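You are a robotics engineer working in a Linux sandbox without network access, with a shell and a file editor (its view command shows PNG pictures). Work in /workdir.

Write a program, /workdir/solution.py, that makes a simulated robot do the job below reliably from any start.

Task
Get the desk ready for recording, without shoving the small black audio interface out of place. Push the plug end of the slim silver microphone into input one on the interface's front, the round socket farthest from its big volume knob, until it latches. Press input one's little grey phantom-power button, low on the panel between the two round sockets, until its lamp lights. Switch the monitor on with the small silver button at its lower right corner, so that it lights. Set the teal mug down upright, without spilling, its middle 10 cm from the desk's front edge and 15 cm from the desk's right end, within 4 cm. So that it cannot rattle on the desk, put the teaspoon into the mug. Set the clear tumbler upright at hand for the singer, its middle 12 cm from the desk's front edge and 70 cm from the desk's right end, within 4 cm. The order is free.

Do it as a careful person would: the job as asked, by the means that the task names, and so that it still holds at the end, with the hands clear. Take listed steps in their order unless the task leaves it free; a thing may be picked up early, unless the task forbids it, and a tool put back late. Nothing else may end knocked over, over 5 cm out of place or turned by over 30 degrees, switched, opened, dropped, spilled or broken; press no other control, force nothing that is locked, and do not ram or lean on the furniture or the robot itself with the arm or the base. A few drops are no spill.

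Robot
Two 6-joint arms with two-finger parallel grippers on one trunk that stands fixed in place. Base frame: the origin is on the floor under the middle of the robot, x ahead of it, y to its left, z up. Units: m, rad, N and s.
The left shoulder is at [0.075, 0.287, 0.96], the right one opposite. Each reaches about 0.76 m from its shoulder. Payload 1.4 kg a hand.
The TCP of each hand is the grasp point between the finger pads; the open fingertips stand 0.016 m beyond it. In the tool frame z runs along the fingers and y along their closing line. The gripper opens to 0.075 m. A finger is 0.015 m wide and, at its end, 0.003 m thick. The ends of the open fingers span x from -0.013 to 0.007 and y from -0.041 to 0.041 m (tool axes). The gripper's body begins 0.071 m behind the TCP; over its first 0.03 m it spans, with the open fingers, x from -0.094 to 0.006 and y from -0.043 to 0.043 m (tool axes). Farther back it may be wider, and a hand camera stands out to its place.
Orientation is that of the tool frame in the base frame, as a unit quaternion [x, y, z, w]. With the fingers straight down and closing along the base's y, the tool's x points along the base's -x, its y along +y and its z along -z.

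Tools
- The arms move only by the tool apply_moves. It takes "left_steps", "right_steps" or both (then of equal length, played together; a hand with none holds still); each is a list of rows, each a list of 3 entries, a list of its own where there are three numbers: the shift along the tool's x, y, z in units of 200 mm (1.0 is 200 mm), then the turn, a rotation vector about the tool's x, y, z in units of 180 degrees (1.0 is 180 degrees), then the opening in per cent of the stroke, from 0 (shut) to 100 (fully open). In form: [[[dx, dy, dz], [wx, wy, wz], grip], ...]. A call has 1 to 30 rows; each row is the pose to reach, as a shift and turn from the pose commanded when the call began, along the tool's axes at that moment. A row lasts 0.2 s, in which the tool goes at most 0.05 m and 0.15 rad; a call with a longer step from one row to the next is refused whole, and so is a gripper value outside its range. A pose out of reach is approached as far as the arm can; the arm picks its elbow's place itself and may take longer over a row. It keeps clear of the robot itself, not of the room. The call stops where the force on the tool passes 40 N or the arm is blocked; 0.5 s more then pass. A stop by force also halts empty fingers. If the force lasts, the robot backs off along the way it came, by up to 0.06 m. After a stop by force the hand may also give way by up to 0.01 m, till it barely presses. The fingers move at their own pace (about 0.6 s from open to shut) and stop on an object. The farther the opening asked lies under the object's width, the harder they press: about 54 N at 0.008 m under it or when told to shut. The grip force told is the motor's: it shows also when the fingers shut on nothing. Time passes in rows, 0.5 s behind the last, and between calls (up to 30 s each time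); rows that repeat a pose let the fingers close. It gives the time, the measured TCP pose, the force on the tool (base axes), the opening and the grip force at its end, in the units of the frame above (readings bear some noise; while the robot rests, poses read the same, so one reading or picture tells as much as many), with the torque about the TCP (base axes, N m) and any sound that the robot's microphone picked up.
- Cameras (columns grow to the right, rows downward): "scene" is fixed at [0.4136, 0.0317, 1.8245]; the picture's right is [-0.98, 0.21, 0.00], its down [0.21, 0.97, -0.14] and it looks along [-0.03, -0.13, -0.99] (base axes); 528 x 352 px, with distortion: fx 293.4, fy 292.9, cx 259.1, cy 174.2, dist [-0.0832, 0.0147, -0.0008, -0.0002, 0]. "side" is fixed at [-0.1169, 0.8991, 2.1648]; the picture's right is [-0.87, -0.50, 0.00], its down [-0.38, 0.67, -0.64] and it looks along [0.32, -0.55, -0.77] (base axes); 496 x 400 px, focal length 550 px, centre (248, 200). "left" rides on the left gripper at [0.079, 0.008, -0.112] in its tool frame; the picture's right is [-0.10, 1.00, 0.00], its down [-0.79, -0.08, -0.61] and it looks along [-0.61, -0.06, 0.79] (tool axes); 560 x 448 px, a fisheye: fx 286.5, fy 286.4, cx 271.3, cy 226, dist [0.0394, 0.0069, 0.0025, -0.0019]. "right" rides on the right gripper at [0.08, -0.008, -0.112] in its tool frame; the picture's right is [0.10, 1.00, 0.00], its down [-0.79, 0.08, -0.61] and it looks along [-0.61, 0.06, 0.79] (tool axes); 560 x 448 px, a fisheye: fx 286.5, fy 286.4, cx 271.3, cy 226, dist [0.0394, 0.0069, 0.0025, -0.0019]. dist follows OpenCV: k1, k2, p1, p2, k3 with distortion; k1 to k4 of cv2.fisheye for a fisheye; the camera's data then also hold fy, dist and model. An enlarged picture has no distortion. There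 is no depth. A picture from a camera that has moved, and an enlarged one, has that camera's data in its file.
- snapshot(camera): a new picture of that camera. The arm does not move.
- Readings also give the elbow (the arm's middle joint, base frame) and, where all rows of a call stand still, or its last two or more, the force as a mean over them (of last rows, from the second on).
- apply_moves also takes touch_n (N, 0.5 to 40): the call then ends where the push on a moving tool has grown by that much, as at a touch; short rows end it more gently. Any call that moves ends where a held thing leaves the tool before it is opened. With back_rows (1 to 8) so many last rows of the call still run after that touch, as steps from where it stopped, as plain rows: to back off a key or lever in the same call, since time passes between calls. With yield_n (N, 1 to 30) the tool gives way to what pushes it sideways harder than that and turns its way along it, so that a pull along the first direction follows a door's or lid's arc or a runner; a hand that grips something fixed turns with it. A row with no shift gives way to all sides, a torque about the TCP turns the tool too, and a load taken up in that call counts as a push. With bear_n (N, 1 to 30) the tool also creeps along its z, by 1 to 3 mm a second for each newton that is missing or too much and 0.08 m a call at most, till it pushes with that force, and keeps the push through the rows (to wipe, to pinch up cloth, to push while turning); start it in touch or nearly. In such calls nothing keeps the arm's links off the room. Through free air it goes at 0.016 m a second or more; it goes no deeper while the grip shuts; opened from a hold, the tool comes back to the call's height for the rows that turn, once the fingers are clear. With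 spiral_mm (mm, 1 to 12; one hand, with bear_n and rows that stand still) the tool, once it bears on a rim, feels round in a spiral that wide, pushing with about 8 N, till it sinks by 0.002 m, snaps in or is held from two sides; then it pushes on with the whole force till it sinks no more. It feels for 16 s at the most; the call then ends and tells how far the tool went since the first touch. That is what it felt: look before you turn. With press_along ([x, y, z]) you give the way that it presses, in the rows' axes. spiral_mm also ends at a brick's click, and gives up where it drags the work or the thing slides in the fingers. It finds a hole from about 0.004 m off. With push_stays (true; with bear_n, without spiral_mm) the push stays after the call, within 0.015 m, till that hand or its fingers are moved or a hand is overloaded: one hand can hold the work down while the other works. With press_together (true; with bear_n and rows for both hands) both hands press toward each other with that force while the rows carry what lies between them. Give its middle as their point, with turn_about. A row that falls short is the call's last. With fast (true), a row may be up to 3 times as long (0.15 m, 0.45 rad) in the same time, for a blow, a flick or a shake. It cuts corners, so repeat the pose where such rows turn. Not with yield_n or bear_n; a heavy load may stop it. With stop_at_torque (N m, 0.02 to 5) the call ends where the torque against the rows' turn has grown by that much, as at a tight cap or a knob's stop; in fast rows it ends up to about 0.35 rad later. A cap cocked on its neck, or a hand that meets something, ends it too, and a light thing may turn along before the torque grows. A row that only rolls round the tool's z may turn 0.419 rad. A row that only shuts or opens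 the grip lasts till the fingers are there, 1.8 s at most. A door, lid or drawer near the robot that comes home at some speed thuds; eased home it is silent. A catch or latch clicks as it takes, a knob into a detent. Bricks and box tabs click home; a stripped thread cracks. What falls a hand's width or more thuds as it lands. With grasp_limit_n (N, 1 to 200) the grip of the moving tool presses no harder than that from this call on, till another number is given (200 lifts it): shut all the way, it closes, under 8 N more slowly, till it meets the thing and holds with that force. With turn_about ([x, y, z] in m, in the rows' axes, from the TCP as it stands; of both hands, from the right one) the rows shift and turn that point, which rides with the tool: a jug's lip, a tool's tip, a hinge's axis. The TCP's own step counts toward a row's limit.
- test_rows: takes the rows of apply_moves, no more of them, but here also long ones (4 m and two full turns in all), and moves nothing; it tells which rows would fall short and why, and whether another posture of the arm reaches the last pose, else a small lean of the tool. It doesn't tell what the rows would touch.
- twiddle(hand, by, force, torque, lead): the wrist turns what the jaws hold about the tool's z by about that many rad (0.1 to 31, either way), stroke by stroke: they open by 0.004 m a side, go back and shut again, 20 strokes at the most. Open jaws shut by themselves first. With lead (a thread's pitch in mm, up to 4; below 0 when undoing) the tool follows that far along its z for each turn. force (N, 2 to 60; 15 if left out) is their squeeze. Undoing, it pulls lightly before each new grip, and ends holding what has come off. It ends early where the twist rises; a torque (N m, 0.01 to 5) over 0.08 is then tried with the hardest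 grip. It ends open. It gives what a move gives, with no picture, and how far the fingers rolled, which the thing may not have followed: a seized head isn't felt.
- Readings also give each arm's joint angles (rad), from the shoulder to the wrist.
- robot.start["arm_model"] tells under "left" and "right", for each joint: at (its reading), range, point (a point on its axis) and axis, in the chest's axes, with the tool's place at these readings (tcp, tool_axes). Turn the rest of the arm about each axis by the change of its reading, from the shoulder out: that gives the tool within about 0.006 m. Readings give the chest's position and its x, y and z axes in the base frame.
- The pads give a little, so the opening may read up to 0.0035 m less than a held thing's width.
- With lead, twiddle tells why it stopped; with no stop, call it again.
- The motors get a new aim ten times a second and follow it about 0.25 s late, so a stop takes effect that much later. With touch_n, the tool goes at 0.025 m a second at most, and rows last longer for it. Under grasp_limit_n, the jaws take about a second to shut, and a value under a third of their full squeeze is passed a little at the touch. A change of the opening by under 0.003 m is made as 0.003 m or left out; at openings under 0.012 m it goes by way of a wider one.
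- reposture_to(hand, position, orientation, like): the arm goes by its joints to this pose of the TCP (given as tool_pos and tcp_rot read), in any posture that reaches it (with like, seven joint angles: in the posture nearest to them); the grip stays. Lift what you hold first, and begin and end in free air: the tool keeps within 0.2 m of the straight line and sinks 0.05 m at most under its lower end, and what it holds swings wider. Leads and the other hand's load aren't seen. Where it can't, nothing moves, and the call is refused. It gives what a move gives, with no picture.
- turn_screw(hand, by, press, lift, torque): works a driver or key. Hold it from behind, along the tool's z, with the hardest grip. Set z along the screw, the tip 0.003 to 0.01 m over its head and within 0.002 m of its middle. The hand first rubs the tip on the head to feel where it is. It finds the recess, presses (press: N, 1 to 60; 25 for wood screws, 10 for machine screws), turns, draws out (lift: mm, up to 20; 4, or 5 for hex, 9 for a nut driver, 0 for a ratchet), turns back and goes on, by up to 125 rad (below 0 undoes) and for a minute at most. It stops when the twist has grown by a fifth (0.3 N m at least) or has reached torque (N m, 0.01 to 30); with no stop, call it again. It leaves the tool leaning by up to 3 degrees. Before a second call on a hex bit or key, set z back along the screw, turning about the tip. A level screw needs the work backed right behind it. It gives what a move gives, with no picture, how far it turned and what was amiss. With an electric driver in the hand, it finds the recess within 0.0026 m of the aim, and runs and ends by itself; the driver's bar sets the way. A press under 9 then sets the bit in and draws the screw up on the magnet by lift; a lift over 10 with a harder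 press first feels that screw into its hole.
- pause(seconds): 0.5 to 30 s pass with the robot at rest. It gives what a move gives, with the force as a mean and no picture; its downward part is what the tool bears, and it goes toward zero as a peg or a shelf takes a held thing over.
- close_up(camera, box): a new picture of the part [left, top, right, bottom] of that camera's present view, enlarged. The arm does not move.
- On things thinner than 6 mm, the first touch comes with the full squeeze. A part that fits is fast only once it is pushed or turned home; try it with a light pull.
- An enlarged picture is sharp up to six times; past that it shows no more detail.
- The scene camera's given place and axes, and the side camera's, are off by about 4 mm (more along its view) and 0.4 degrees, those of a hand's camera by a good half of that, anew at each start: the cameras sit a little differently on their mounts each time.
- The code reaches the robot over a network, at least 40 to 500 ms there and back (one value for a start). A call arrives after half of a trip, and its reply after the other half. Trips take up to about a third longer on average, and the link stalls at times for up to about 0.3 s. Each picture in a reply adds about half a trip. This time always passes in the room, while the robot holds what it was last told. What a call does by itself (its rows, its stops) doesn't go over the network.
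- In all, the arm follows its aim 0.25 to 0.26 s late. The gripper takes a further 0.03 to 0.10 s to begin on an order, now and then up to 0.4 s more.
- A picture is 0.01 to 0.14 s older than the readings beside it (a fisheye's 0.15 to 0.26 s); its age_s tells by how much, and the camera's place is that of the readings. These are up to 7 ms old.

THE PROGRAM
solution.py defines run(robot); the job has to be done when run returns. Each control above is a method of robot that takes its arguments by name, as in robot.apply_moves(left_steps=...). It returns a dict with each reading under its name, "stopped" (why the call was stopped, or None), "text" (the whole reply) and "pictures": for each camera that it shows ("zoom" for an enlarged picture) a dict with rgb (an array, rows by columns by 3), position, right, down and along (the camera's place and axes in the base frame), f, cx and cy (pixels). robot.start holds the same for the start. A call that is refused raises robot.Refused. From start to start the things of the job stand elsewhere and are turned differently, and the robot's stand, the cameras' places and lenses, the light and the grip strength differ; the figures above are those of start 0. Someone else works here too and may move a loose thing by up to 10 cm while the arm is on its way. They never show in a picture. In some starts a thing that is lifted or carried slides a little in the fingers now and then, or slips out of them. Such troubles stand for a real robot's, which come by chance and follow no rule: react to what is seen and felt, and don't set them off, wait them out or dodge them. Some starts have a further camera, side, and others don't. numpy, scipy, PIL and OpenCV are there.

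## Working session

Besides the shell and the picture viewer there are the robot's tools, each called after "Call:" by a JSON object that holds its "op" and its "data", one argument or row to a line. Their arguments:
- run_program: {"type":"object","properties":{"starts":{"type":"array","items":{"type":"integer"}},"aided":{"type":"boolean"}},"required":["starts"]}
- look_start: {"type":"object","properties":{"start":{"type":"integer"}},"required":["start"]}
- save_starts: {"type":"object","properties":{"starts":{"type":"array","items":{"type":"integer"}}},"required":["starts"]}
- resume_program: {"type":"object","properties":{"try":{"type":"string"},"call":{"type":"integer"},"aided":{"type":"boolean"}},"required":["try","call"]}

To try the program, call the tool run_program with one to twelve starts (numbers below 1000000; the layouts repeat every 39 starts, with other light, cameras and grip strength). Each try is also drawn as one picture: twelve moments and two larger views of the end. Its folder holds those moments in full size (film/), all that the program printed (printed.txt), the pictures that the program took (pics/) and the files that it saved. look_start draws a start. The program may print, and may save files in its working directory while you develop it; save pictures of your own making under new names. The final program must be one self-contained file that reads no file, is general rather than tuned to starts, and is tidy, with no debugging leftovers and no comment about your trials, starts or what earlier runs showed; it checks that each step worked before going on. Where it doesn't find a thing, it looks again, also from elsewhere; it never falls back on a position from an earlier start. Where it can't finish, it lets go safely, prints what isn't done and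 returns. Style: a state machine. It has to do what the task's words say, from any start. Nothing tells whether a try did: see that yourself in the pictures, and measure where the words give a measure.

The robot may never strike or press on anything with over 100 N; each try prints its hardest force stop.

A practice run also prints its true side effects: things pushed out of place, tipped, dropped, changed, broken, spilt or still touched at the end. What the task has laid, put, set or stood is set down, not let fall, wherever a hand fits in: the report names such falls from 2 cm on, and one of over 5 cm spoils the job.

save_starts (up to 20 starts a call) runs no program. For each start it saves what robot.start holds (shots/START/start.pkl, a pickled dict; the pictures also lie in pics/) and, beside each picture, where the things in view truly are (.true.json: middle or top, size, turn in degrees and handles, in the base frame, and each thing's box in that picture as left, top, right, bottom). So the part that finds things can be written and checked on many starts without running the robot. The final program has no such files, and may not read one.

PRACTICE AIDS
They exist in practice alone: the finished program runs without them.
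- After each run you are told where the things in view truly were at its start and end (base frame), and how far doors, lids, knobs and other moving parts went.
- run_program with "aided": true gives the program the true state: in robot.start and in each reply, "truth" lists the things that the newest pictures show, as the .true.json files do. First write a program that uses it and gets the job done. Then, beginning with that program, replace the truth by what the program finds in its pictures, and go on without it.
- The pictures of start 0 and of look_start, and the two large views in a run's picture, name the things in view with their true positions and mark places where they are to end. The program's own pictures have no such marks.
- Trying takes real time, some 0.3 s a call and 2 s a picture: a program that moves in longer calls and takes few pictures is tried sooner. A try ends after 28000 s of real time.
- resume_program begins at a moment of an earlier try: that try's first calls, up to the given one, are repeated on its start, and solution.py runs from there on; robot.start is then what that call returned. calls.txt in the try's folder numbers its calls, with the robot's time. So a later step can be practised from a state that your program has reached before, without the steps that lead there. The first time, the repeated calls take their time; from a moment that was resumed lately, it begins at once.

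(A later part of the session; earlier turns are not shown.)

```bash
cd /workdir; cat dev/head.txt; cat src/10_geometry.py src/20_arm.py
```

```text
"""Gets the desk ready for recording.

A state machine (Job) looks at the desk, chooses a part of the job that is not done, plans it from what it
has seen, does it by sight and touch, and looks again. A step that does not work out raises Setback; the
machine then puts down whatever is held and looks anew.
"""
import re
from collections import Counter
from contextlib import suppress
from itertools import islice, product

import cv2
import numpy as np
from scipy.optimize import least_squares
from scipy.spatial.transform import Rotation

# ---------------------------------------------------------------- geometry

EX, EY, EZ = np.eye(3)
DEGREE = np.pi / 180
DESK_HEIGHT = 0.728


def unit(v):
    v = np.asarray(v, float)
    return v / np.maximum(np.linalg.norm(v, axis=-1, keepdims=True), 1e-12)


def turn(vector):
    """Rotation matrix of a rotation vector."""
    return cv2.Rodrigues(np.asarray(vector, float))[0]


def turn_of(matrix):
    """Rotation vector of a rotation matrix."""
    return Rotation.from_matrix(matrix).as_rotvec()


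def squared_up(matrix):
    u, _, vt = np.linalg.svd(matrix)
    return u @ vt


def heading(angle):
    return np.array([np.cos(angle), np.sin(angle), 0.0])


def bearing(v):
    return float(np.arctan2(v[1], v[0]))


def wrap(angle):
    return (angle + np.pi) % (2 * np.pi) - np.pi


def flat_distance(a, b):
    return float(np.hypot(a[0] - b[0], a[1] - b[1]))


def tool_turn(yaw, pitch, roll=0.0):
    """Fingers down, leant forward by pitch, swung by yaw and rolled about their length."""
    return turn(EZ * yaw) @ turn(-EY * pitch) @ np.diag([-1.0, 1.0, -1.0]) @ turn(EZ * roll)


class Pose:
    """A rigid transform: place p and axes R (as columns)."""

    def __init__(self, p, R):
        self.p, self.R = np.array(p, float), np.array(R, float)

    def __call__(self, points):
        return np.asarray(points, float) @ self.R.T + self.p

    def __matmul__(self, other):
        return Pose(self(other.p), self.R @ other.R)

    def inverse(self):
        return Pose(-self.p @ self.R, self.R.T)

    def shifted(self, shift):
        return Pose(self.p + shift, self.R)

    def nudged(self, change):
        """Shifted by change[:3] and turned about its own origin by change[3:], in outer axes."""
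        return Pose(self.p + change[:3], turn(change[3:]) @ self.R)

    def toward(self, other, share):
        swing = turn_of(other.R @ self.R.T)
        return self.nudged(np.r_[other.p - self.p, swing] * share)

    def gap(self, other):
        """Distance and angle to another pose."""
        return np.linalg.norm(other.p - self.p), np.linalg.norm(turn_of(other.R @ self.R.T))


def rolled(angle):
    """A turn about the x axis, as a pose."""
    return Pose(np.zeros(3), turn(EX * angle))


def roll_of(pose):
    return float(np.arctan2(pose.R[2, 1], pose.R[2, 2]))


class Picture:
    """A picture with its camera; place, if given, replaces the camera's stated place."""

    def __init__(self, data, place=None):
        axes = squared_up(np.array([data["right"], data["down"], data["along"]], float).T)
        self.pose = Pose(data["position"] if place is None else place, axes)
        self.rgb = np.ascontiguousarray(data["rgb"])
        self.size = np.array(self.rgb.shape[1::-1])
        self.focal = np.array([data["f"], data.get("fy", data["f"])], float)
        self.centre = np.array([data["cx"], data["cy"]], float) - 0.5
        self.model, self.dist = data.get("model"), data.get("dist")

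    def _distort(self, q):
        if self.model == "fisheye":
            r = np.hypot(q[..., 0], q[..., 1]) + 1e-12
            t = np.arctan2(r, q[..., 2])
            bend = np.polyval(np.r_[self.dist[::-1], 1.0], np.minimum(t * t, 2.0))
            return q[..., :2] * (t * bend / r)[..., None]
        xy = q[..., :2] / np.maximum(q[..., 2:], 1e-3)
        if self.model is None:
            return xy
        k1, k2, p1, p2, k3 = self.dist
        x, y = xy[..., 0], xy[..., 1]
        r2 = np.minimum(x * x + y * y, 2.0)
        gain = 1 + r2 * (k1 + r2 * (k2 + r2 * k3))
        return np.stack([x * gain + 2 * p1 * x * y + p2 * (r2 + 2 * x * x),
                         y * gain + 2 * p2 * x * y + p1 * (r2 + 2 * y * y)], -1)

    def pixel(self, points):
        q = (np.asarray(points, float) - self.pose.p) @ self.pose.R
        return self._distort(q) * self.focal + self.centre

    def ray(self, pixels):
        want = (np.asarray(pixels, float) - self.centre) / self.focal
        guess = want.copy()
        for _ in range(12):
            r = np.linalg.norm(guess, axis=-1, keepdims=True)
            if self.model == "fisheye":
                q = np.concatenate([guess * np.sinc(r / np.pi), np.cos(r)], -1)
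            else:
                q = np.concatenate([guess, np.ones_like(r)], -1)
            guess = guess + want - self._distort(q)
        return unit(q) @ self.pose.R.T

    def on_plane(self, pixels, point, normal=EZ):
        rays = self.ray(pixels)
        return self.pose.p + rays * (np.dot(point - self.pose.p, normal) / (rays @ normal))[..., None]

    def holds(self, pixels, margin=1.0):
        return np.all((pixels >= margin) & (pixels <= self.size - 1 - margin), axis=-1)

    def sample(self, pixels, image=None):
        """The picture's values, or another layer's, at a 2-D array of pixels."""
        pixels = np.asarray(pixels, np.float32)
        return cv2.remap(self.rgb if image is None else image, pixels[..., 0], pixels[..., 1],
                         cv2.INTER_LINEAR, borderMode=cv2.BORDER_REPLICATE)


# ---------------------------------------------------------------- arms

JOINTS = [0, 1, 3, 4, 5, 6]
STIFFNESS = np.array([80.0, 80.0, 80.0, 10.0, 10.0, 10.0])       # N m / rad
FRICTION_LAG = np.array([3.0, 13.0, 8.0, 6.0, 6.0, 4.0]) * 1e-3  # rad a sliding joint trails by
LEAST_BEND = 0.58                                 # of the elbow; straighter, its friction reads as a large force
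LEEWAY_STEP, MOST_LEEWAY = 0.008, 0.024           # by which plans may cut into the margins kept for errors
STROKE = 0.075
ROW_TIME = 0.2
TRAVEL_HEIGHT = DESK_HEIGHT + 0.15                # over all that stands on the desk's front part
TIP = np.array([0.0, 0.0, 0.016])                 # middle of the shut fingers' ends, in tool axes

# Points on the outside of one finger (y from its inner face) and of the rest of the hand, in tool axes.
BLADE = np.array([[5, 3, 16], [-5, 3, 16], [5, 5, 3], [-16, 5, 3], [5, 8, -9], [-28, 8, -9], [5, 15, -33],
                  [-22, 15, -33], [-50, 10, -33], [5, 30, -65], [-30, 30, -65], [-70, 10, -50], [-94, 10, -65]]) / 1000
HOUSING = np.array([[x, side * y, z] for side in (-1, 1) for x, y, z in (
    (10, 43, -75), (-44, 43, -75), (-97, 43, -75), (10, 15, -75), (-97, 15, -75), (-98, 20, -120),
    (30, 8, -130), (55, 8, -130), (78, 20, -130), (90, 20, -115), (104, 20, -133),
    (-14, 20, -160), (-76, 20, -160), (-5, 40, -210), (-105, 40, -200), (-44, 62, -200))]) / 1000
BODY_MARGIN = np.interp(HOUSING[:, 2], (-0.2, -0.11, -0.075), (0.014, 0.017, 0.034))


class Setback(Exception):
    """A step did not work out; the state machine decides what comes next."""


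class NoWay(Setback):
    """No plan was found within the present margins."""


def hand_shape(opening):
    finger = BLADE + [0, opening / 2, 0]
    return np.vstack([finger, finger * [1, -1, 1], HOUSING])


class Chain:
    """Forward and inverse kinematics of one arm."""

    def __init__(self, model, chest):
        self.rest = np.array(model["at"])[JOINTS]
        self.low, self.high = np.array(model["range"])[JOINTS].T
        self.low[2] = max(self.low[2], LEAST_BEND)
        self.points = chest(np.array(model["point"])[JOINTS])
        self.axes = unit(np.array(model["axis"])[JOINTS]) @ chest.R.T
        self.tool = chest @ Pose(model["tcp"], squared_up(np.array(model["tool_axes"]).T))
        self.base = self.points[0]

    def links(self, q):
        """The tool's pose, and a point on and the direction of each joint's axis."""
        R, t, points, axes = np.eye(3), np.zeros(3), [], []
        for point, axis, angle in zip(self.points, self.axes, q - self.rest):
            points.append(R @ point + t)
            axes.append(R @ axis)
            R = R @ turn(axis * angle)
            t = points[-1] - R @ point
        return Pose(t, R) @ self.tool, np.array(points), np.array(axes)

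    def forward(self, q):
        return self.links(q)[0]

    def give(self, q, force, at):
        """How far the joints' aims must lead for the tool to push with force at a point."""
        _, points, axes = self.links(q)
        return np.cross(axes, at - points) @ force / STIFFNESS

    def nearest(self, pose, seed=None, margin=0.0, lever=0.2):
        """The joint angles that come nearest to a pose, and by how much they miss it; lever (m) weighs the turn."""
        if seed is None:
            swing = (bearing(pose.p - self.base) - bearing(self.tool.p - self.base)) * self.axes[0, 2]
            seed = np.array([self.rest[0] + swing, 0.6, 1.5, 0.5, 1.57, 0.0])
        low, high = self.low + margin, self.high - margin
        q = np.clip(seed, low, high)
        for _ in range(40):
            tool, points, axes = self.links(q)
            miss = np.r_[pose.p - tool.p, lever * turn_of(pose.R @ tool.R.T)]
            jac = np.vstack([np.cross(axes, tool.p - points).T, lever * axes.T])
            for _ in range(2):
                step = np.linalg.solve(jac.T @ jac + 1e-5 * np.eye(6), jac.T @ miss)
                jac[:, ((q <= low) & (step < 0)) | ((q >= high) & (step > 0))] = 0
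            if np.abs(step).max() < 2e-5:
                break
            q = np.clip(q + step * min(1.0, 0.4 / np.abs(step).max()), low, high)
        return q, np.linalg.norm(miss)

    def solve(self, pose, seed=None, margin=0.0):
        """Joint angles for a pose, or None where the arm cannot take it."""
        q, miss = self.nearest(pose, seed, margin)
        return q if miss < 0.001 else None


class Arm:
    """One arm. It keeps track of the commanded pose, which the soft joints trail."""

    def __init__(self, rig, side):
        self.rig, self.side = rig, side
        self.sign = 1.0 if side == "left" else -1.0
        start = rig.reply
        chest = Pose(start["chest position"], squared_up(np.array(start["chest axes"]).T))
        self.chain = Chain(start["arm_model"][side], chest)
        self.aim = self.pose
        self.opening = self.width
        self.sliding = np.zeros(6)          # the way each joint last slid
        self.free_lead = np.zeros(6)        # the joints' lead when the hand last hung free
        self.way_in = np.zeros(6)           # how far each joint goes in a run-up
        self.pressing = False
        self.mount = self.pose.inverse() @ Picture(start["pictures"][side]).pose
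        self.rest_pose = Pose([0.0, self.sign * 0.62, 1.0], tool_turn(self.sign * 120 * DEGREE, 0))

    def reading(self, name):
        return self.rig.reply[f"{self.side}_{name}"]

    @property
    def pose(self):
        return Pose(self.reading("tool_pos"), Rotation.from_quat(self.reading("tcp_rot")).as_matrix())

    @property
    def width(self):
        return float(self.reading("gripper_width"))

    @property
    def holds(self):
        """Whether the fingers were told to shut and have something between them."""
        return self.opening == 0 and self.width > 0.0009

    @property
    def joints(self):
        read = np.array(self.reading("joint angles"))[JOINTS]
        solved = self.chain.solve(self.pose, read)
        return read if solved is None or np.abs(solved - read).max() > 0.02 else solved

    def outward(self, point):
        """The direction from the shoulder to a point, as an angle."""
        return bearing(point - self.chain.base)

    def meets_body(self, pose):
        """Whether the hand would come too near the shoulder, or the slab that bears both arms."""
        x, y, z = (pose(HOUSING) - self.chain.base).T
        shoulder = x ** 2 + y ** 2 + np.maximum(z - 0.06, 0) ** 2 < 0.08 ** 2
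        beyond = np.array([x - 0.10 + self.rig.leeway, self.sign * y - 0.13, z + 0.059])
        return bool(np.any(shoulder | (np.linalg.norm(np.maximum(beyond, 0), axis=0) < BODY_MARGIN)))

    def reaches(self, *poses):
        """Whether the arm can take all these poses with some room left in every joint."""
        q = None
        for pose in poses:
            q = None if self.meets_body(pose) else self.chain.solve(pose, q, margin=0.075 - 3 * self.rig.leeway)
            if q is None:
                return False
        return True

    def solve(self, pose, seed=None):
        q = self.chain.solve(pose, self.joints if seed is None else seed)
        if q is None:
            q = self.chain.solve(pose)
        if q is None:
            raise Setback(f"the {self.side} arm cannot reach {np.round(pose.p, 2)}")
        return q

    def aimed_joints(self):
        return self.chain.nearest(self.aim, self.joints)[0]

    def lead(self):
        """How far the joints' aims lie ahead of the joints."""
        return self.aimed_joints() - self.joints

    def hanging_lead(self):
        """The present lead, which must not come from touching something unawares."""
        lead = self.lead()
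        if not self.pressing and np.any(np.abs(lead) > FRICTION_LAG + 0.045):
            raise Setback(f"the {self.side} hand has run into something")
        return lead

    def within_range(self, q):
        """The pose of the joint angles nearest to these that the arm can take."""
        return self.chain.forward(np.clip(q, self.chain.low + 0.003, self.chain.high - 0.003))

    def play(self, poses, **options):
        """Command one pose a row."""
        before = self.joints
        for first in range(0, len(poses), 30):
            chunk = poses[first:first + 30]
            back = self.aim.inverse()
            grip = float(np.clip(100 * self.opening / STROKE, 0, 100))
            rows = [[(step.p / 0.2).tolist(), (turn_of(step.R) / np.pi).tolist(), grip]
                    for step in (back @ pose for pose in chunk)]
            reply = self.rig.call("apply_moves", **{f"{self.side}_steps": rows}, **options)
            short = re.search(r"out of reach.*?row (\d+)", reply["text"])
            self.aim = chunk[int(short[1]) - 1 if short else -1]
            if reply["stopped"]:
                for arm in self.rig.arms.values():
                    arm.aim, arm.pressing = arm.pose, False
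            if short:
                self.rig.leeway = max(self.rig.leeway - LEEWAY_STEP, -LEEWAY_STEP)
            if reply["stopped"] or short:
                self.sliding = np.zeros(6)
                raise Setback(f"the {self.side} arm stopped early: {reply['stopped'] or 'out of reach'}")
        moved = self.joints - before
        self.sliding = np.where(np.abs(moved) > 0.003, np.sign(moved), self.sliding)

    def glide(self, *path, speed=0.15, spin=0.55, rest=0):
        """Straight lines from the commanded pose through these, easing in and out."""
        path = [self.aim, *path]
        times = [max(d / speed, a / spin) for d, a in (u.gap(v) for u, v in zip(path, path[1:]))]
        clock = np.r_[0.0, np.cumsum(np.maximum(times, 1e-6))]
        ramp = 2 if clock[-1] > 3 * ROW_TIME else 0
        pace = np.convolve(np.ones(int(np.ceil(clock[-1] / ROW_TIME))), np.ones(ramp + 1))
        poses = []
        for place in np.interp(np.cumsum(pace) / pace.sum() * clock[-1], clock, np.arange(len(path))):
            i = min(int(place), len(path) - 2)
            poses.append(path[i].toward(path[i + 1], place - i))
        self.play(poses + poses[-1:] * rest)

    def joint_path(self, start, end):
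        count = int(np.abs(end - start).max() / 0.08) + 1
        return [self.within_range(start + (end - start) * (i + 1) / count) for i in range(count)]

    def aim_joints(self, q, **pace):
        self.glide(*self.joint_path(self.aimed_joints(), q), **pace)

    def column(self, q, rise):
        """Joint angles on the way straight up; the wrist gives where it cannot keep its turn."""
        start, way = self.chain.forward(q), [q]
        for height in np.linspace(0, rise, int(rise / 0.02) + 2)[1:]:
            way.append(self.chain.nearest(start.shifted(height * EZ), way[-1], margin=0.01, lever=0.04)[0])
        return way

    def travel(self, goal, load=np.zeros((0, 3)), speed=0.22):
        """Straight up, across above the things on the desk, and straight down; load is points in tool axes."""
        shape = np.vstack([hand_shape(self.opening), load])
        ends = self.aimed_joints(), self.solve(goal, self.chain.nearest(goal)[0])
        rises = [TRAVEL_HEIGHT - self.chain.forward(q)(shape)[:, 2].min() for q in ends]
        for extra in np.arange(0, 0.13, 0.03):
            up, down = (self.column(q, max(rise + extra, 0)) for q, rise in zip(ends, rises))
            across = self.joint_path(up[-1], down[-1])
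            if all(pose(shape)[:, 2].min() > TRAVEL_HEIGHT - 0.01 and not self.meets_body(pose) for pose in across):
                break
        if rises[0] + extra > 0:
            self.glide(*map(self.chain.forward, up), speed=min(speed, 0.15))
        self.glide(*across, speed=speed)
        self.glide(*map(self.chain.forward, down[::-1]), speed=min(speed, 0.15), rest=1)

    def follow(self, path, **pace):
        """Take the hand itself along a path: the present lead, which bears any load, is kept."""
        q, lead, aims = self.joints, self.hanging_lead(), []
        for pose in path:
            q = self.solve(pose, q)
            aims.append(self.within_range(q + lead))
        self.glide(*aims, **pace)

    def step_to(self, pose, speed=0.05, lead=None):
        """A short, exact move: the lead is kept, but for the friction of the joints that turn round."""
        q = self.joints
        target = self.solve(pose, q)
        way = np.where(np.abs(target - q) > 0.002, np.sign(target - q), self.sliding)
        lead = (self.hanging_lead() if lead is None else lead) + (way - self.sliding) * FRICTION_LAG
        self.glide(self.within_range(q + lead), self.within_range(target + lead), speed=speed, spin=0.4, rest=1)
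        self.sliding = way

    def run_up(self, pose):
        """Come to a pose with all joints sliding, so that friction errs alike each time."""
        aim = self.solve(pose) + self.free_lead
        self.glide(self.within_range(aim - self.way_in), speed=0.06, rest=1)
        self.play([self.within_range(aim - self.way_in * max(1 - row / 7, 0)) for row in range(1, 9)])
        self.sliding = np.sign(self.way_in)

    def miss(self, pose, point, way):
        """How far a point of the tool lies from its place at a pose, sideways to a direction."""
        off = self.pose(point) - pose(point)
        return off - way * (off @ way)

    def line_up(self, pose, way, point, tolerance):
        """Run up to a pose in free air, from which the hand is to go on along a way, till a point of it is in line."""
        q = self.solve(pose)
        onward = self.solve(pose.shifted(0.01 * way), q) - q
        self.way_in = np.where(onward < 0, -1, 1) * np.maximum(np.abs(onward), 0.012 + 2 * FRICTION_LAG)
        self.free_lead = self.hanging_lead()
        for gain in (1.0, 0.7, 0.6, 0.5, 0.5, 0.5):
            self.run_up(pose)
            self.free_lead += gain * (self.hanging_lead() - self.free_lead)
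            note("  line", (self.pose(point) - pose(point)) * 1e3)
            if np.linalg.norm(self.miss(pose, point, way)) < tolerance:
                break

    def poise(self):
        """Note the lead that the hand needs while it touches nothing."""
        self.free_lead = self.lead()

    def lean(self, force, at, pose=None, speed=0.04):
        """Aim the joints past a pose, or past where they are, so that the tool pushes with force at a point."""
        q = self.joints if pose is None else self.solve(pose)
        self.pressing = bool(np.any(force))
        self.aim_joints(q + self.free_lead + self.chain.give(self.joints, force, at), speed=speed, spin=0.25, rest=2)

    def relax(self):
        self.lean(np.zeros(3), self.pose.p)

    def draw_back(self, pose, speed=0.05):
        """Stop pushing and go straight to a pose in free air."""
        self.pressing = False
        self.step_to(pose, speed, self.free_lead)

    def touch_down(self, depth, step=0.003):
        """Sink until the hand stays behind its command, as it does on something solid."""
        start, height = self.aim, self.pose.p[2]
        self.poise()
        for sunk in np.arange(step, depth + step, step):
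            self.glide(start.shifted(-sunk * EZ), speed=0.03, rest=1)
            if self.pose.p[2] - (height - sunk) > 0.004:
                return
        raise Setback(f"the {self.side} hand felt nothing under it")

    def grip(self, opening, **options):
        self.opening = opening
        self.play([self.aim] * 2, **options)

    def park(self):
        """Wait beside the desk, out of the cameras' way, with the commanded pose known anew."""
        if self.aim.gap(self.rest_pose)[0] > 0.001:
            self.opening = max(self.opening, 0.02)
            self.travel(self.rest_pose)
            self.settle_at(self.rest_pose)

    def settle_at(self, pose):
        orientation = Rotation.from_matrix(pose.R).as_quat()
        self.rig.call("reposture_to", hand=self.side, position=pose.p.tolist(), orientation=orientation.tolist())
        self.aim = pose


class Rig:
    """The robot: its last readings, what it has heard, both arms and the cameras."""

    def __init__(self, robot):
        self.robot, self.reply, self.heard, self.leeway = robot, robot.start, "", 0.0
        self.scene_error = np.zeros(3)      # of the scene camera's stated place, as the hands find it
        self.left, self.right = Arm(self, "left"), Arm(self, "right")
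        self.arms = {"left": self.left, "right": self.right}

    def call(self, name, **arguments):
        try:
            reply = getattr(self.robot, name)(**arguments)
        except self.robot.Refused as refusal:
            raise Setback(f"{name} was refused: {refusal}") from None
        if "left_tool_pos" in reply:
            self.reply = reply
        self.heard += f"{reply.get('heard', '')} "
        return reply

    def lens(self, camera):
        """A camera as it stands now, for working out where things will show."""
        lens = Picture(self.robot.start["pictures"][camera])
        if camera in self.arms:
            lens.pose = self.arms[camera].pose @ self.arms[camera].mount
        elif camera == "scene":
            lens.pose = lens.pose.shifted(self.scene_error)
        return lens

    def _picture(self, camera, data):
        return Picture(data, self.lens(camera).pose.p)

    def snapshot(self, camera):
        return self._picture(camera, self.call("snapshot", camera=camera)["pictures"][camera])

    def close_up(self, camera, points, radius=0.0):
        """An enlarged picture that takes in these points and so much room around them."""
        lens = self.lens(camera)
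        around = np.vstack([lens.pose.R.T[:2], -lens.pose.R.T[:2]]) * radius
        pixels = lens.pixel(np.reshape(points, (-1, 1, 3)) + around).reshape(-1, 2)
        low, high = np.maximum(pixels.min(0), 0), np.minimum(pixels.max(0), lens.size)
        if np.any(high - low < 8):
            raise Setback(f"the {camera} camera does not cover {np.round(np.mean(np.atleast_2d(points), 0), 2)}")
        box = [int(v) for v in np.r_[np.floor(low), np.ceil(high)]]
        return self._picture(camera, self.call("close_up", camera=camera, box=box)["pictures"]["zoom"])
```

```bash
cd /workdir; cat src/40_desk.py src/45_survey.py src/50_carrying.py
```

```text
# ---------------------------------------------------------------- the desk

GOALS = {MUG: (0.10, 0.15), TUMBLER: (0.12, 0.70)}        # from the front edge and the right end
NEAR_ENOUGH = 0.02
WITHIN_REACH = level_pose(0.44, 0.0, 0.0), (0.26, 0.52)   # an area: its middle and half sizes


class Desk:
    """Where the desk's corner and the things on it were last seen."""

    def __init__(self, corner=None, places=()):
        self.corner, self.places = corner, dict(places)
        self.offset = np.zeros(3)                 # from a thing's known place to where a hand has just found it
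        self.mic_roll = 0.0                       # how far its slot leans to the right, as a hand last saw it

    def imagined(self, thing, pose):
        """The desk as it would be with a thing at another pose."""
        return Desk(self.corner, {**self.places, thing: pose})

    def place(self, thing):
        if thing not in self.places:
            raise Setback(f"{thing.name} is not in sight")
        return self.places[thing]

    def front_part(self):
        """The area where loose things can be."""
        if self.corner is None:
            return WITHIN_REACH
        return self.corner @ Pose([0.19, 0.48, 0], np.eye(3)), (0.20, 0.48)

    def panel(self):
        return self.place(INTERFACE) @ INTERFACE.SOCKET

    def goal(self, vessel):
        return self.corner([*GOALS[vessel], vessel.level])

    def at_goal(self, vessel):
        return (self.corner is not None and vessel in self.places
                and flat_distance(self.places[vessel](vessel.middle), self.goal(vessel)) < NEAR_ENOUGH)

    def plugged(self):
        return MIC in self.places and self.places[MIC].p[2] > DESK_HEIGHT + MIC.level + 0.005

    def spoon_in_mug(self):
        return SPOON in self.places and self.places[SPOON].p[2] > DESK_HEIGHT + 0.04

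    def margin(self, points):
        """How far the outermost of these points lies inside the desk's edges."""
        return float(self.corner.inverse()(np.atleast_2d(points))[:, :2].min())

    def clearance(self, points, without=(), radii=0.0):
        """The least distance from these points to the things on the desk."""
        least = 1.0
        for thing, pose in self.places.items():
            if thing not in without:
                offsets = np.atleast_2d(points)[:, None] - pose(thing.posts[:, :3])
                beside = np.hypot(offsets[..., 0], offsets[..., 1]) - thing.posts[:, 3] - np.reshape(radii, (-1, 1))
                over = offsets[..., 2]
                outside = np.hypot(np.maximum(beside, 0), np.maximum(over, 0))
                least = min(least, np.min(outside + np.minimum(np.maximum(beside, over), 0)))
        return float(least)

    def room(self, thing, pose, without=()):
        """The least distance from a thing at a pose to the others."""
        feet = pose(thing.posts[:, :3] * [1, 1, 0] - thing.level * EZ)
        return self.clearance(feet, (thing, *without), thing.posts[:, 3])

    def hand_room(self, pose, opening, without=()):
        """The least distance from a hand to the things, and from its housing to the desk."""
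        return min(self.clearance(pose(hand_shape(opening)), without), pose(HOUSING)[:, 2].min() - DESK_HEIGHT - 0.005)


# ---------------------------------------------------------------- looking at the desk

def upright(pose, thing):
    """The pose of a thing that rests on the desk, without its tilt and height errors."""
    return level_pose(*pose.p[:2], thing.level, bearing(pose.R[:, 0]))


def look_at(rig, camera, thing, pose, reach=0.035):
    """A resting thing's pose, from an enlarged picture of the place where it should be."""
    picture = rig.close_up(camera, pose(thing.posts[:, :3]), reach + thing.posts[:, 3].max())
    return thing.find(picture, pose, reach, slack=int(camera in rig.arms))


def look_from_hand(rig, desk, arm, thing):
    """The pose of the thing that a hand has come to take. One that is not as it was seen needs a new plan."""
    known = desk.places[thing]
    seen = look_at(rig, arm.side, thing, known)
    if len(thing.yaws) > 1 and abs(wrap(bearing(seen.R[:, 0]) - bearing(known.R[:, 0]))) > 0.25:
        raise Setback(f"{thing.name} has been turned")
    desk.offset = np.r_[np.clip((seen.p - known.p)[:2], -0.02, 0.02), 0.0]
    return seen


def realign(rig, desk):
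    """Draw all known places, and the scene camera with them, halfway to where a hand last found a thing."""
    shift, desk.offset = desk.offset / 2, np.zeros(3)
    if shift.any():
        rig.scene_error = rig.scene_error + shift
        note("realign", rig.scene_error * 1e3)
        desk.corner = desk.corner.shifted(shift)
        desk.places = {thing: pose.shifted(shift) for thing, pose in desk.places.items()}


def calibrate(rig, arm):
    """Find where the hand's camera sits, by the open fingertips; against another background if need be."""
    for swing in (0.0, 0.25, -0.25, 0.5):
        arm.opening = STROKE
        arm.glide(arm.rest_pose.nudged(np.r_[0, 0, 0, 0, 0, -arm.sign * swing]), rest=3)
        picture = rig.close_up(arm.side, arm.pose([[0.005, -0.04, 0.013], [0.005, 0.04, 0.013]]), 0.016)
        offset = camera_offset(picture, arm.pose, arm.width)
        note("cal", arm.side, swing, offset)
        if offset is not None:
            arm.mount = arm.mount.shifted(offset)
            break
    arm.glide(arm.rest_pose)


class Overview:
    """What one camera sees of the desk. Its wide pictures are taken only when they are needed."""

    def __init__(self, rig, camera):
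        self.rig, self.camera, self.taken = rig, camera, []

    @property
    def pictures(self):
        if not self.taken:
            middle, (depth, width) = WITHIN_REACH
            for y in (-0.65 * width, 0.0, 0.65 * width):
                with suppress(Setback):
                    box = [[dx, y + dy, z] for dx in (-depth, depth) for dy in (-0.23, 0.23) for z in (0, 0.09)]
                    self.taken.append(self.rig.close_up(self.camera, middle(box)))
        return self.taken

    def candidates(self, thing, area, last_seen):
        if last_seen is not None:
            yield last_seen
        tried, slack = [], int(self.camera in self.rig.arms)
        trials = [trial for picture in self.pictures for trial in thing.roughly(picture, area, slack)]
        for _, pose in sorted(trials, key=lambda trial: -trial[0]):
            if all(flat_distance(pose.p, place) > 0.02 for place in tried):
                tried.append(pose.p)
                yield pose

    def seek(self, thing, area, last_seen):
        for pose in self.candidates(thing, area, last_seen):
            with suppress(Setback):
                return upright(look_at(self.rig, self.camera, thing, pose), thing)
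        return None


class HandOverview(Overview):
    """What a raised hand sees. From so far its camera errs by centimetres, so it goes near what it finds."""

    def __init__(self, rig, arm):
        super().__init__(rig, arm.side)
        self.arm, self.lookout = arm, Pose([0.30, arm.sign * 0.2, DESK_HEIGHT + 0.30], tool_turn(0, 30 * DEGREE))

    def seek(self, thing, area, last_seen):
        self.arm.opening = STROKE
        self.arm.travel(self.lookout)
        pose = super().seek(thing, area, last_seen)
        if pose is not None and thing is not INTERFACE:
            with suppress(Setback):
                look_down_on(self.arm, [*pose.p[:2], DESK_HEIGHT + 0.16])
                pose = upright(look_at(self.rig, self.camera, thing, pose, 0.06), thing)
        return pose


def look_down_on(arm, point, swing=0.0):
    """Take the open hand to a point, turned so that its camera shows what lies under it."""
    poses = (Pose(point, tool_turn(arm.outward(point) + swing, pitch * DEGREE)) for pitch in (15, 0, 30))
    lookout = next((pose for pose in poses if arm.reaches(pose)), None)
    if lookout is None:
        raise Setback(f"the {arm.side} hand cannot get over {np.round(point, 2)}")
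    arm.opening = STROKE
    arm.travel(lookout)


def fixed_views(rig):
    return [Overview(rig, camera) for camera in ("scene", "side") if camera in rig.robot.start["pictures"]]


def hand_views(rig):
    for arm in (rig.right, rig.left):
        yield HandOverview(rig, arm)
        arm.park()


def survey(desk, things, views):
    """Find these things anew, and once the desk's corner. Gives what no view shows, which is forgotten."""
    missing = {thing: desk.places.pop(thing, None) for thing in things}
    for view in views:
        for thing, last_seen in list(missing.items()):
            pose = view.seek(thing, desk.front_part(), last_seen)
            note("survey", view.camera, thing, pose)
            if pose is not None:
                desk.places[thing] = pose
                del missing[thing]
            if thing is INTERFACE and desk.corner is None and pose is not None:
                try:
                    desk.corner = desk_corner(view.pictures, pose([-0.15, 0, 0]))
                    note("corner", view.camera, desk.corner)
                except Setback:
                    missing[INTERFACE] = pose
        if not missing:
            break
    return list(missing)


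# ---------------------------------------------------------------- carrying

PINCH_OPENING = 0.026


def look_in_hand(rig, arm, thing, grip):
    """Where a held thing sits in the tool's axes; grip is where it sat before."""
    if not arm.holds:
        raise Setback(f"{thing.name} is not in the hand")
    if thing is SPOON and arm.width < 0.003:
        return grip                               # it has rolled on edge, and shows no outline
    guess = arm.pose @ grip
    picture = rig.close_up(arm.side, guess(thing.posts[:, :3]), 0.012 + thing.posts[:, 3].max())
    pose, share = thing.held(picture, guess)
    note("held", thing, share, guess.inverse()(pose.p) * 1e3, np.degrees(turn_of(guess.R.T @ pose.R)).round(0), arm.width)
    if share < thing.least_held_share:
        raise Setback(f"{thing.name} has slipped in the hand")
    return arm.pose.inverse() @ pose


def low_way(desk, arm, thing, grip, start, end, without=()):
    """The lowest straight way for the hand that takes a held thing from one pose to another, or None."""
    count = int(max(start.gap(end)[0] / 0.02, start.gap(end)[1] / 0.1)) + 2
    for height in (0.015, 0.035, 0.06, 0.09, 0.12):
        poses = [start.toward(end, share).shifted(height * EZ) for share in np.linspace(0, 1, count)]
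        hands = [pose @ grip.inverse() for pose in poses]
        if all(desk.room(thing, pose, without) > 0.008 and desk.hand_room(hand, 0.02, (thing, *without)) > 0.008
               for pose, hand in zip(poses, hands)) and arm.reaches(*hands):
            return hands
    return None


def lay_down(arm, pose, opening):
    """Lower the hand onto a pose until it feels the desk, let the thing come to rest between the fingers, and rise."""
    arm.step_to(pose.shifted(0.012 * EZ))
    arm.touch_down(0.036)
    arm.relax()
    arm.grip(max(arm.width + 0.005, 0.012))
    arm.grip(opening)
    arm.glide(arm.aim.shifted(0.04 * EZ), speed=0.05)


def let_go(arm):
    """Lower whatever the hand still holds till it rests on something, and open."""
    with suppress(Setback):
        arm.glide(arm.aim.shifted(-0.012 * EZ), speed=0.03, rest=1)
        arm.touch_down(0.25, 0.005)
        arm.relax()
    arm.grip(arm.width + 0.02)
    arm.glide(arm.aim.shifted(0.04 * EZ), speed=0.05)


# ---------------------------------------------------------------- the mug and the tumbler, pinched by their walls

def off_handle(vessel, tool):
    """Whether a grip, given in the vessel's axes, keeps clear of its handle."""
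    return vessel is not MUG or abs(bearing(tool(TIP))) > 50 * DEGREE


def rim_grips(desk, arm, vessel):
    """Tool poses in the vessel's axes that pinch its wall, the handiest first."""
    pose = desk.place(vessel)
    natural, options = arm.outward(pose.p) - bearing(pose.R[:, 0]), []
    for swing in np.arange(-75, 76, 15):
        for pitch in (22, 10, 34, 0, 45):
            for side in (-1, 1):
                R = tool_turn(natural + swing * DEGREE, pitch * DEGREE)
                tool = Pose(side * vessel.wall * R[:, 1] - vessel.pinch * EZ - R @ TIP, R)
                room = desk.hand_room(pose @ tool, PINCH_OPENING, (vessel,))
                if room > 0.005 and all(off_handle(vessel, Pose(0 * EZ, turn(EZ * a)) @ tool) for a in (-0.3, 0.3)):
                    options.append((abs(swing) + 1.5 * abs(pitch - 22) + 3000 * max(0.025 - room, 0), tool))
    return [tool for _, tool in sorted(options, key=lambda option: option[0])]


def plan_move(rig, desk, vessel, spot):
    """An arm and a grip that take a vessel's middle to a spot, and the pose that it ends in; or None."""
    start = desk.place(vessel)
    riders = (SPOON,) if vessel is MUG and desk.spoon_in_mug() else ()
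    for arm in sorted(rig.arms.values(), key=lambda arm: flat_distance(arm.chain.base, spot)):
        for tool in rim_grips(desk, arm, vessel):
            if not arm.reaches(*((start @ tool).shifted(rise * EZ) for rise in (0, 0.04, 0.09))):
                continue
            for spin in (0.0, -0.4, 0.4, -0.8, 0.8):
                R = turn(EZ * spin) @ start.R
                end = Pose(spot - R @ vessel.middle, R)
                if (desk.room(vessel, end, riders) > 0.005 and arm.reaches(end @ tool, (end @ tool).shifted(0.05 * EZ))
                        and desk.hand_room(end @ tool, PINCH_OPENING, (vessel, *riders)) > 0.008):
                    way = low_way(desk, arm, vessel, tool.inverse(), start, end, riders)
                    if way:
                        return arm, tool, end, way
    return None


def pinch_vessel(rig, desk, arm, vessel, tool):
    """Close the fingers on its wall. Gives how far from its known place the hand has found it."""
    known = desk.places[vessel]
    arm.opening = STROKE
    arm.travel((known @ tool).shifted(0.09 * EZ))
    seen = look_from_hand(rig, desk, arm, vessel)
    if not off_handle(vessel, seen.inverse() @ Pose(seen.p, known.R) @ tool):
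        raise Setback(f"{vessel.name} has been turned")
    arm.opening = PINCH_OPENING
    arm.step_to(Pose(seen.p, known.R) @ tool.shifted(0.045 * EZ), speed=0.08)
    seen = Pose(look_at(rig, arm.side, vessel, seen, 0.012).p, known.R)
    arm.step_to(seen @ tool.shifted((vessel.pinch + 0.008) * EZ))
    arm.step_to(seen @ tool, speed=0.03)
    note("pinch", (seen @ tool).inverse()(arm.pose.p) * 1e3, (seen.p - known.p) * 1e3)
    if arm.pose.p[2] > (seen @ tool).p[2] + 0.008:
        raise Setback(f"the fingers do not get astride the wall of {vessel.name}")
    arm.poise()
    arm.grip(0.0, grasp_limit_n=45)
    return seen.p - known.p


def stand_vessel(arm, vessel, grip, start):
    """Set it down under the hand, as upright and as low as it stood at the start, and let go."""
    here = arm.pose @ grip
    down = Pose([*here.p[:2], start.p[2]], turn(EZ * (bearing(here.R[:, 0]) - bearing(start.R[:, 0]))) @ start.R)
    hand = down @ grip.inverse()
    arm.follow([hand.shifted(0.004 * EZ)], speed=0.025)
    arm.lean(np.zeros(3), down.p, hand.shifted(-0.003 * EZ), speed=0.02)
    note("down", (arm.pose.p - hand.p) * 1e3)
    arm.grip(PINCH_OPENING)
    arm.glide(arm.aim.shifted((vessel.pinch + 0.025) * EZ), speed=0.05)


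def move_vessel(rig, desk, vessel, plan):
    arm, tool, end, way = plan
    known = desk.places[vessel]
    offset = pinch_vessel(rig, desk, arm, vessel, tool)
    grip = tool.inverse()
    start = arm.pose @ grip
    try:
        grip = look_in_hand(rig, arm, vessel, grip)
        start = arm.pose @ grip
        # Most of the offset is the error of the camera and the arm, which holds at the other end too.
        shifts = np.linspace(offset, 0.75 * desk.offset + offset[2] * EZ, len(way))
        way = [hand.shifted(shift) for hand, shift in zip(way, shifts)]
        arm.lean(vessel.weight * EZ, start.p - 0.05 * EZ, speed=0.03)
        for _ in range(2):
            arm.step_to(way[0], speed=0.03)
        arm.follow(way, speed=0.07, spin=0.25, rest=1)
        desk.places[vessel] = end
        if vessel is MUG and desk.spoon_in_mug():
            desk.places[SPOON] = end @ known.inverse() @ desk.places[SPOON]
        grip = look_in_hand(rig, arm, vessel, grip)
    finally:
        arm.pressing = arm.holds
        if arm.holds:
            stand_vessel(arm, vessel, grip, start)


def plan_making_room(rig, desk, possible):
    """A vessel, and a plan to move it, after which possible(desk) would be true; or None."""
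    steps = sorted(product((0.0, 0.05, 0.1), (0.0, -0.05, 0.05, -0.1, 0.1)), key=lambda step: np.hypot(*step))
    for (ahead, aside), vessel in product(steps, GOALS):
        if vessel in desk.places:
            spot = desk.goal(vessel) + desk.corner.R @ [ahead, aside, 0]
            plan = desk.margin(spot) > 0.06 and plan_move(rig, desk, vessel, spot)
            if plan and possible(desk.imagined(vessel, plan[2])):
                return vessel, plan
    return None
```

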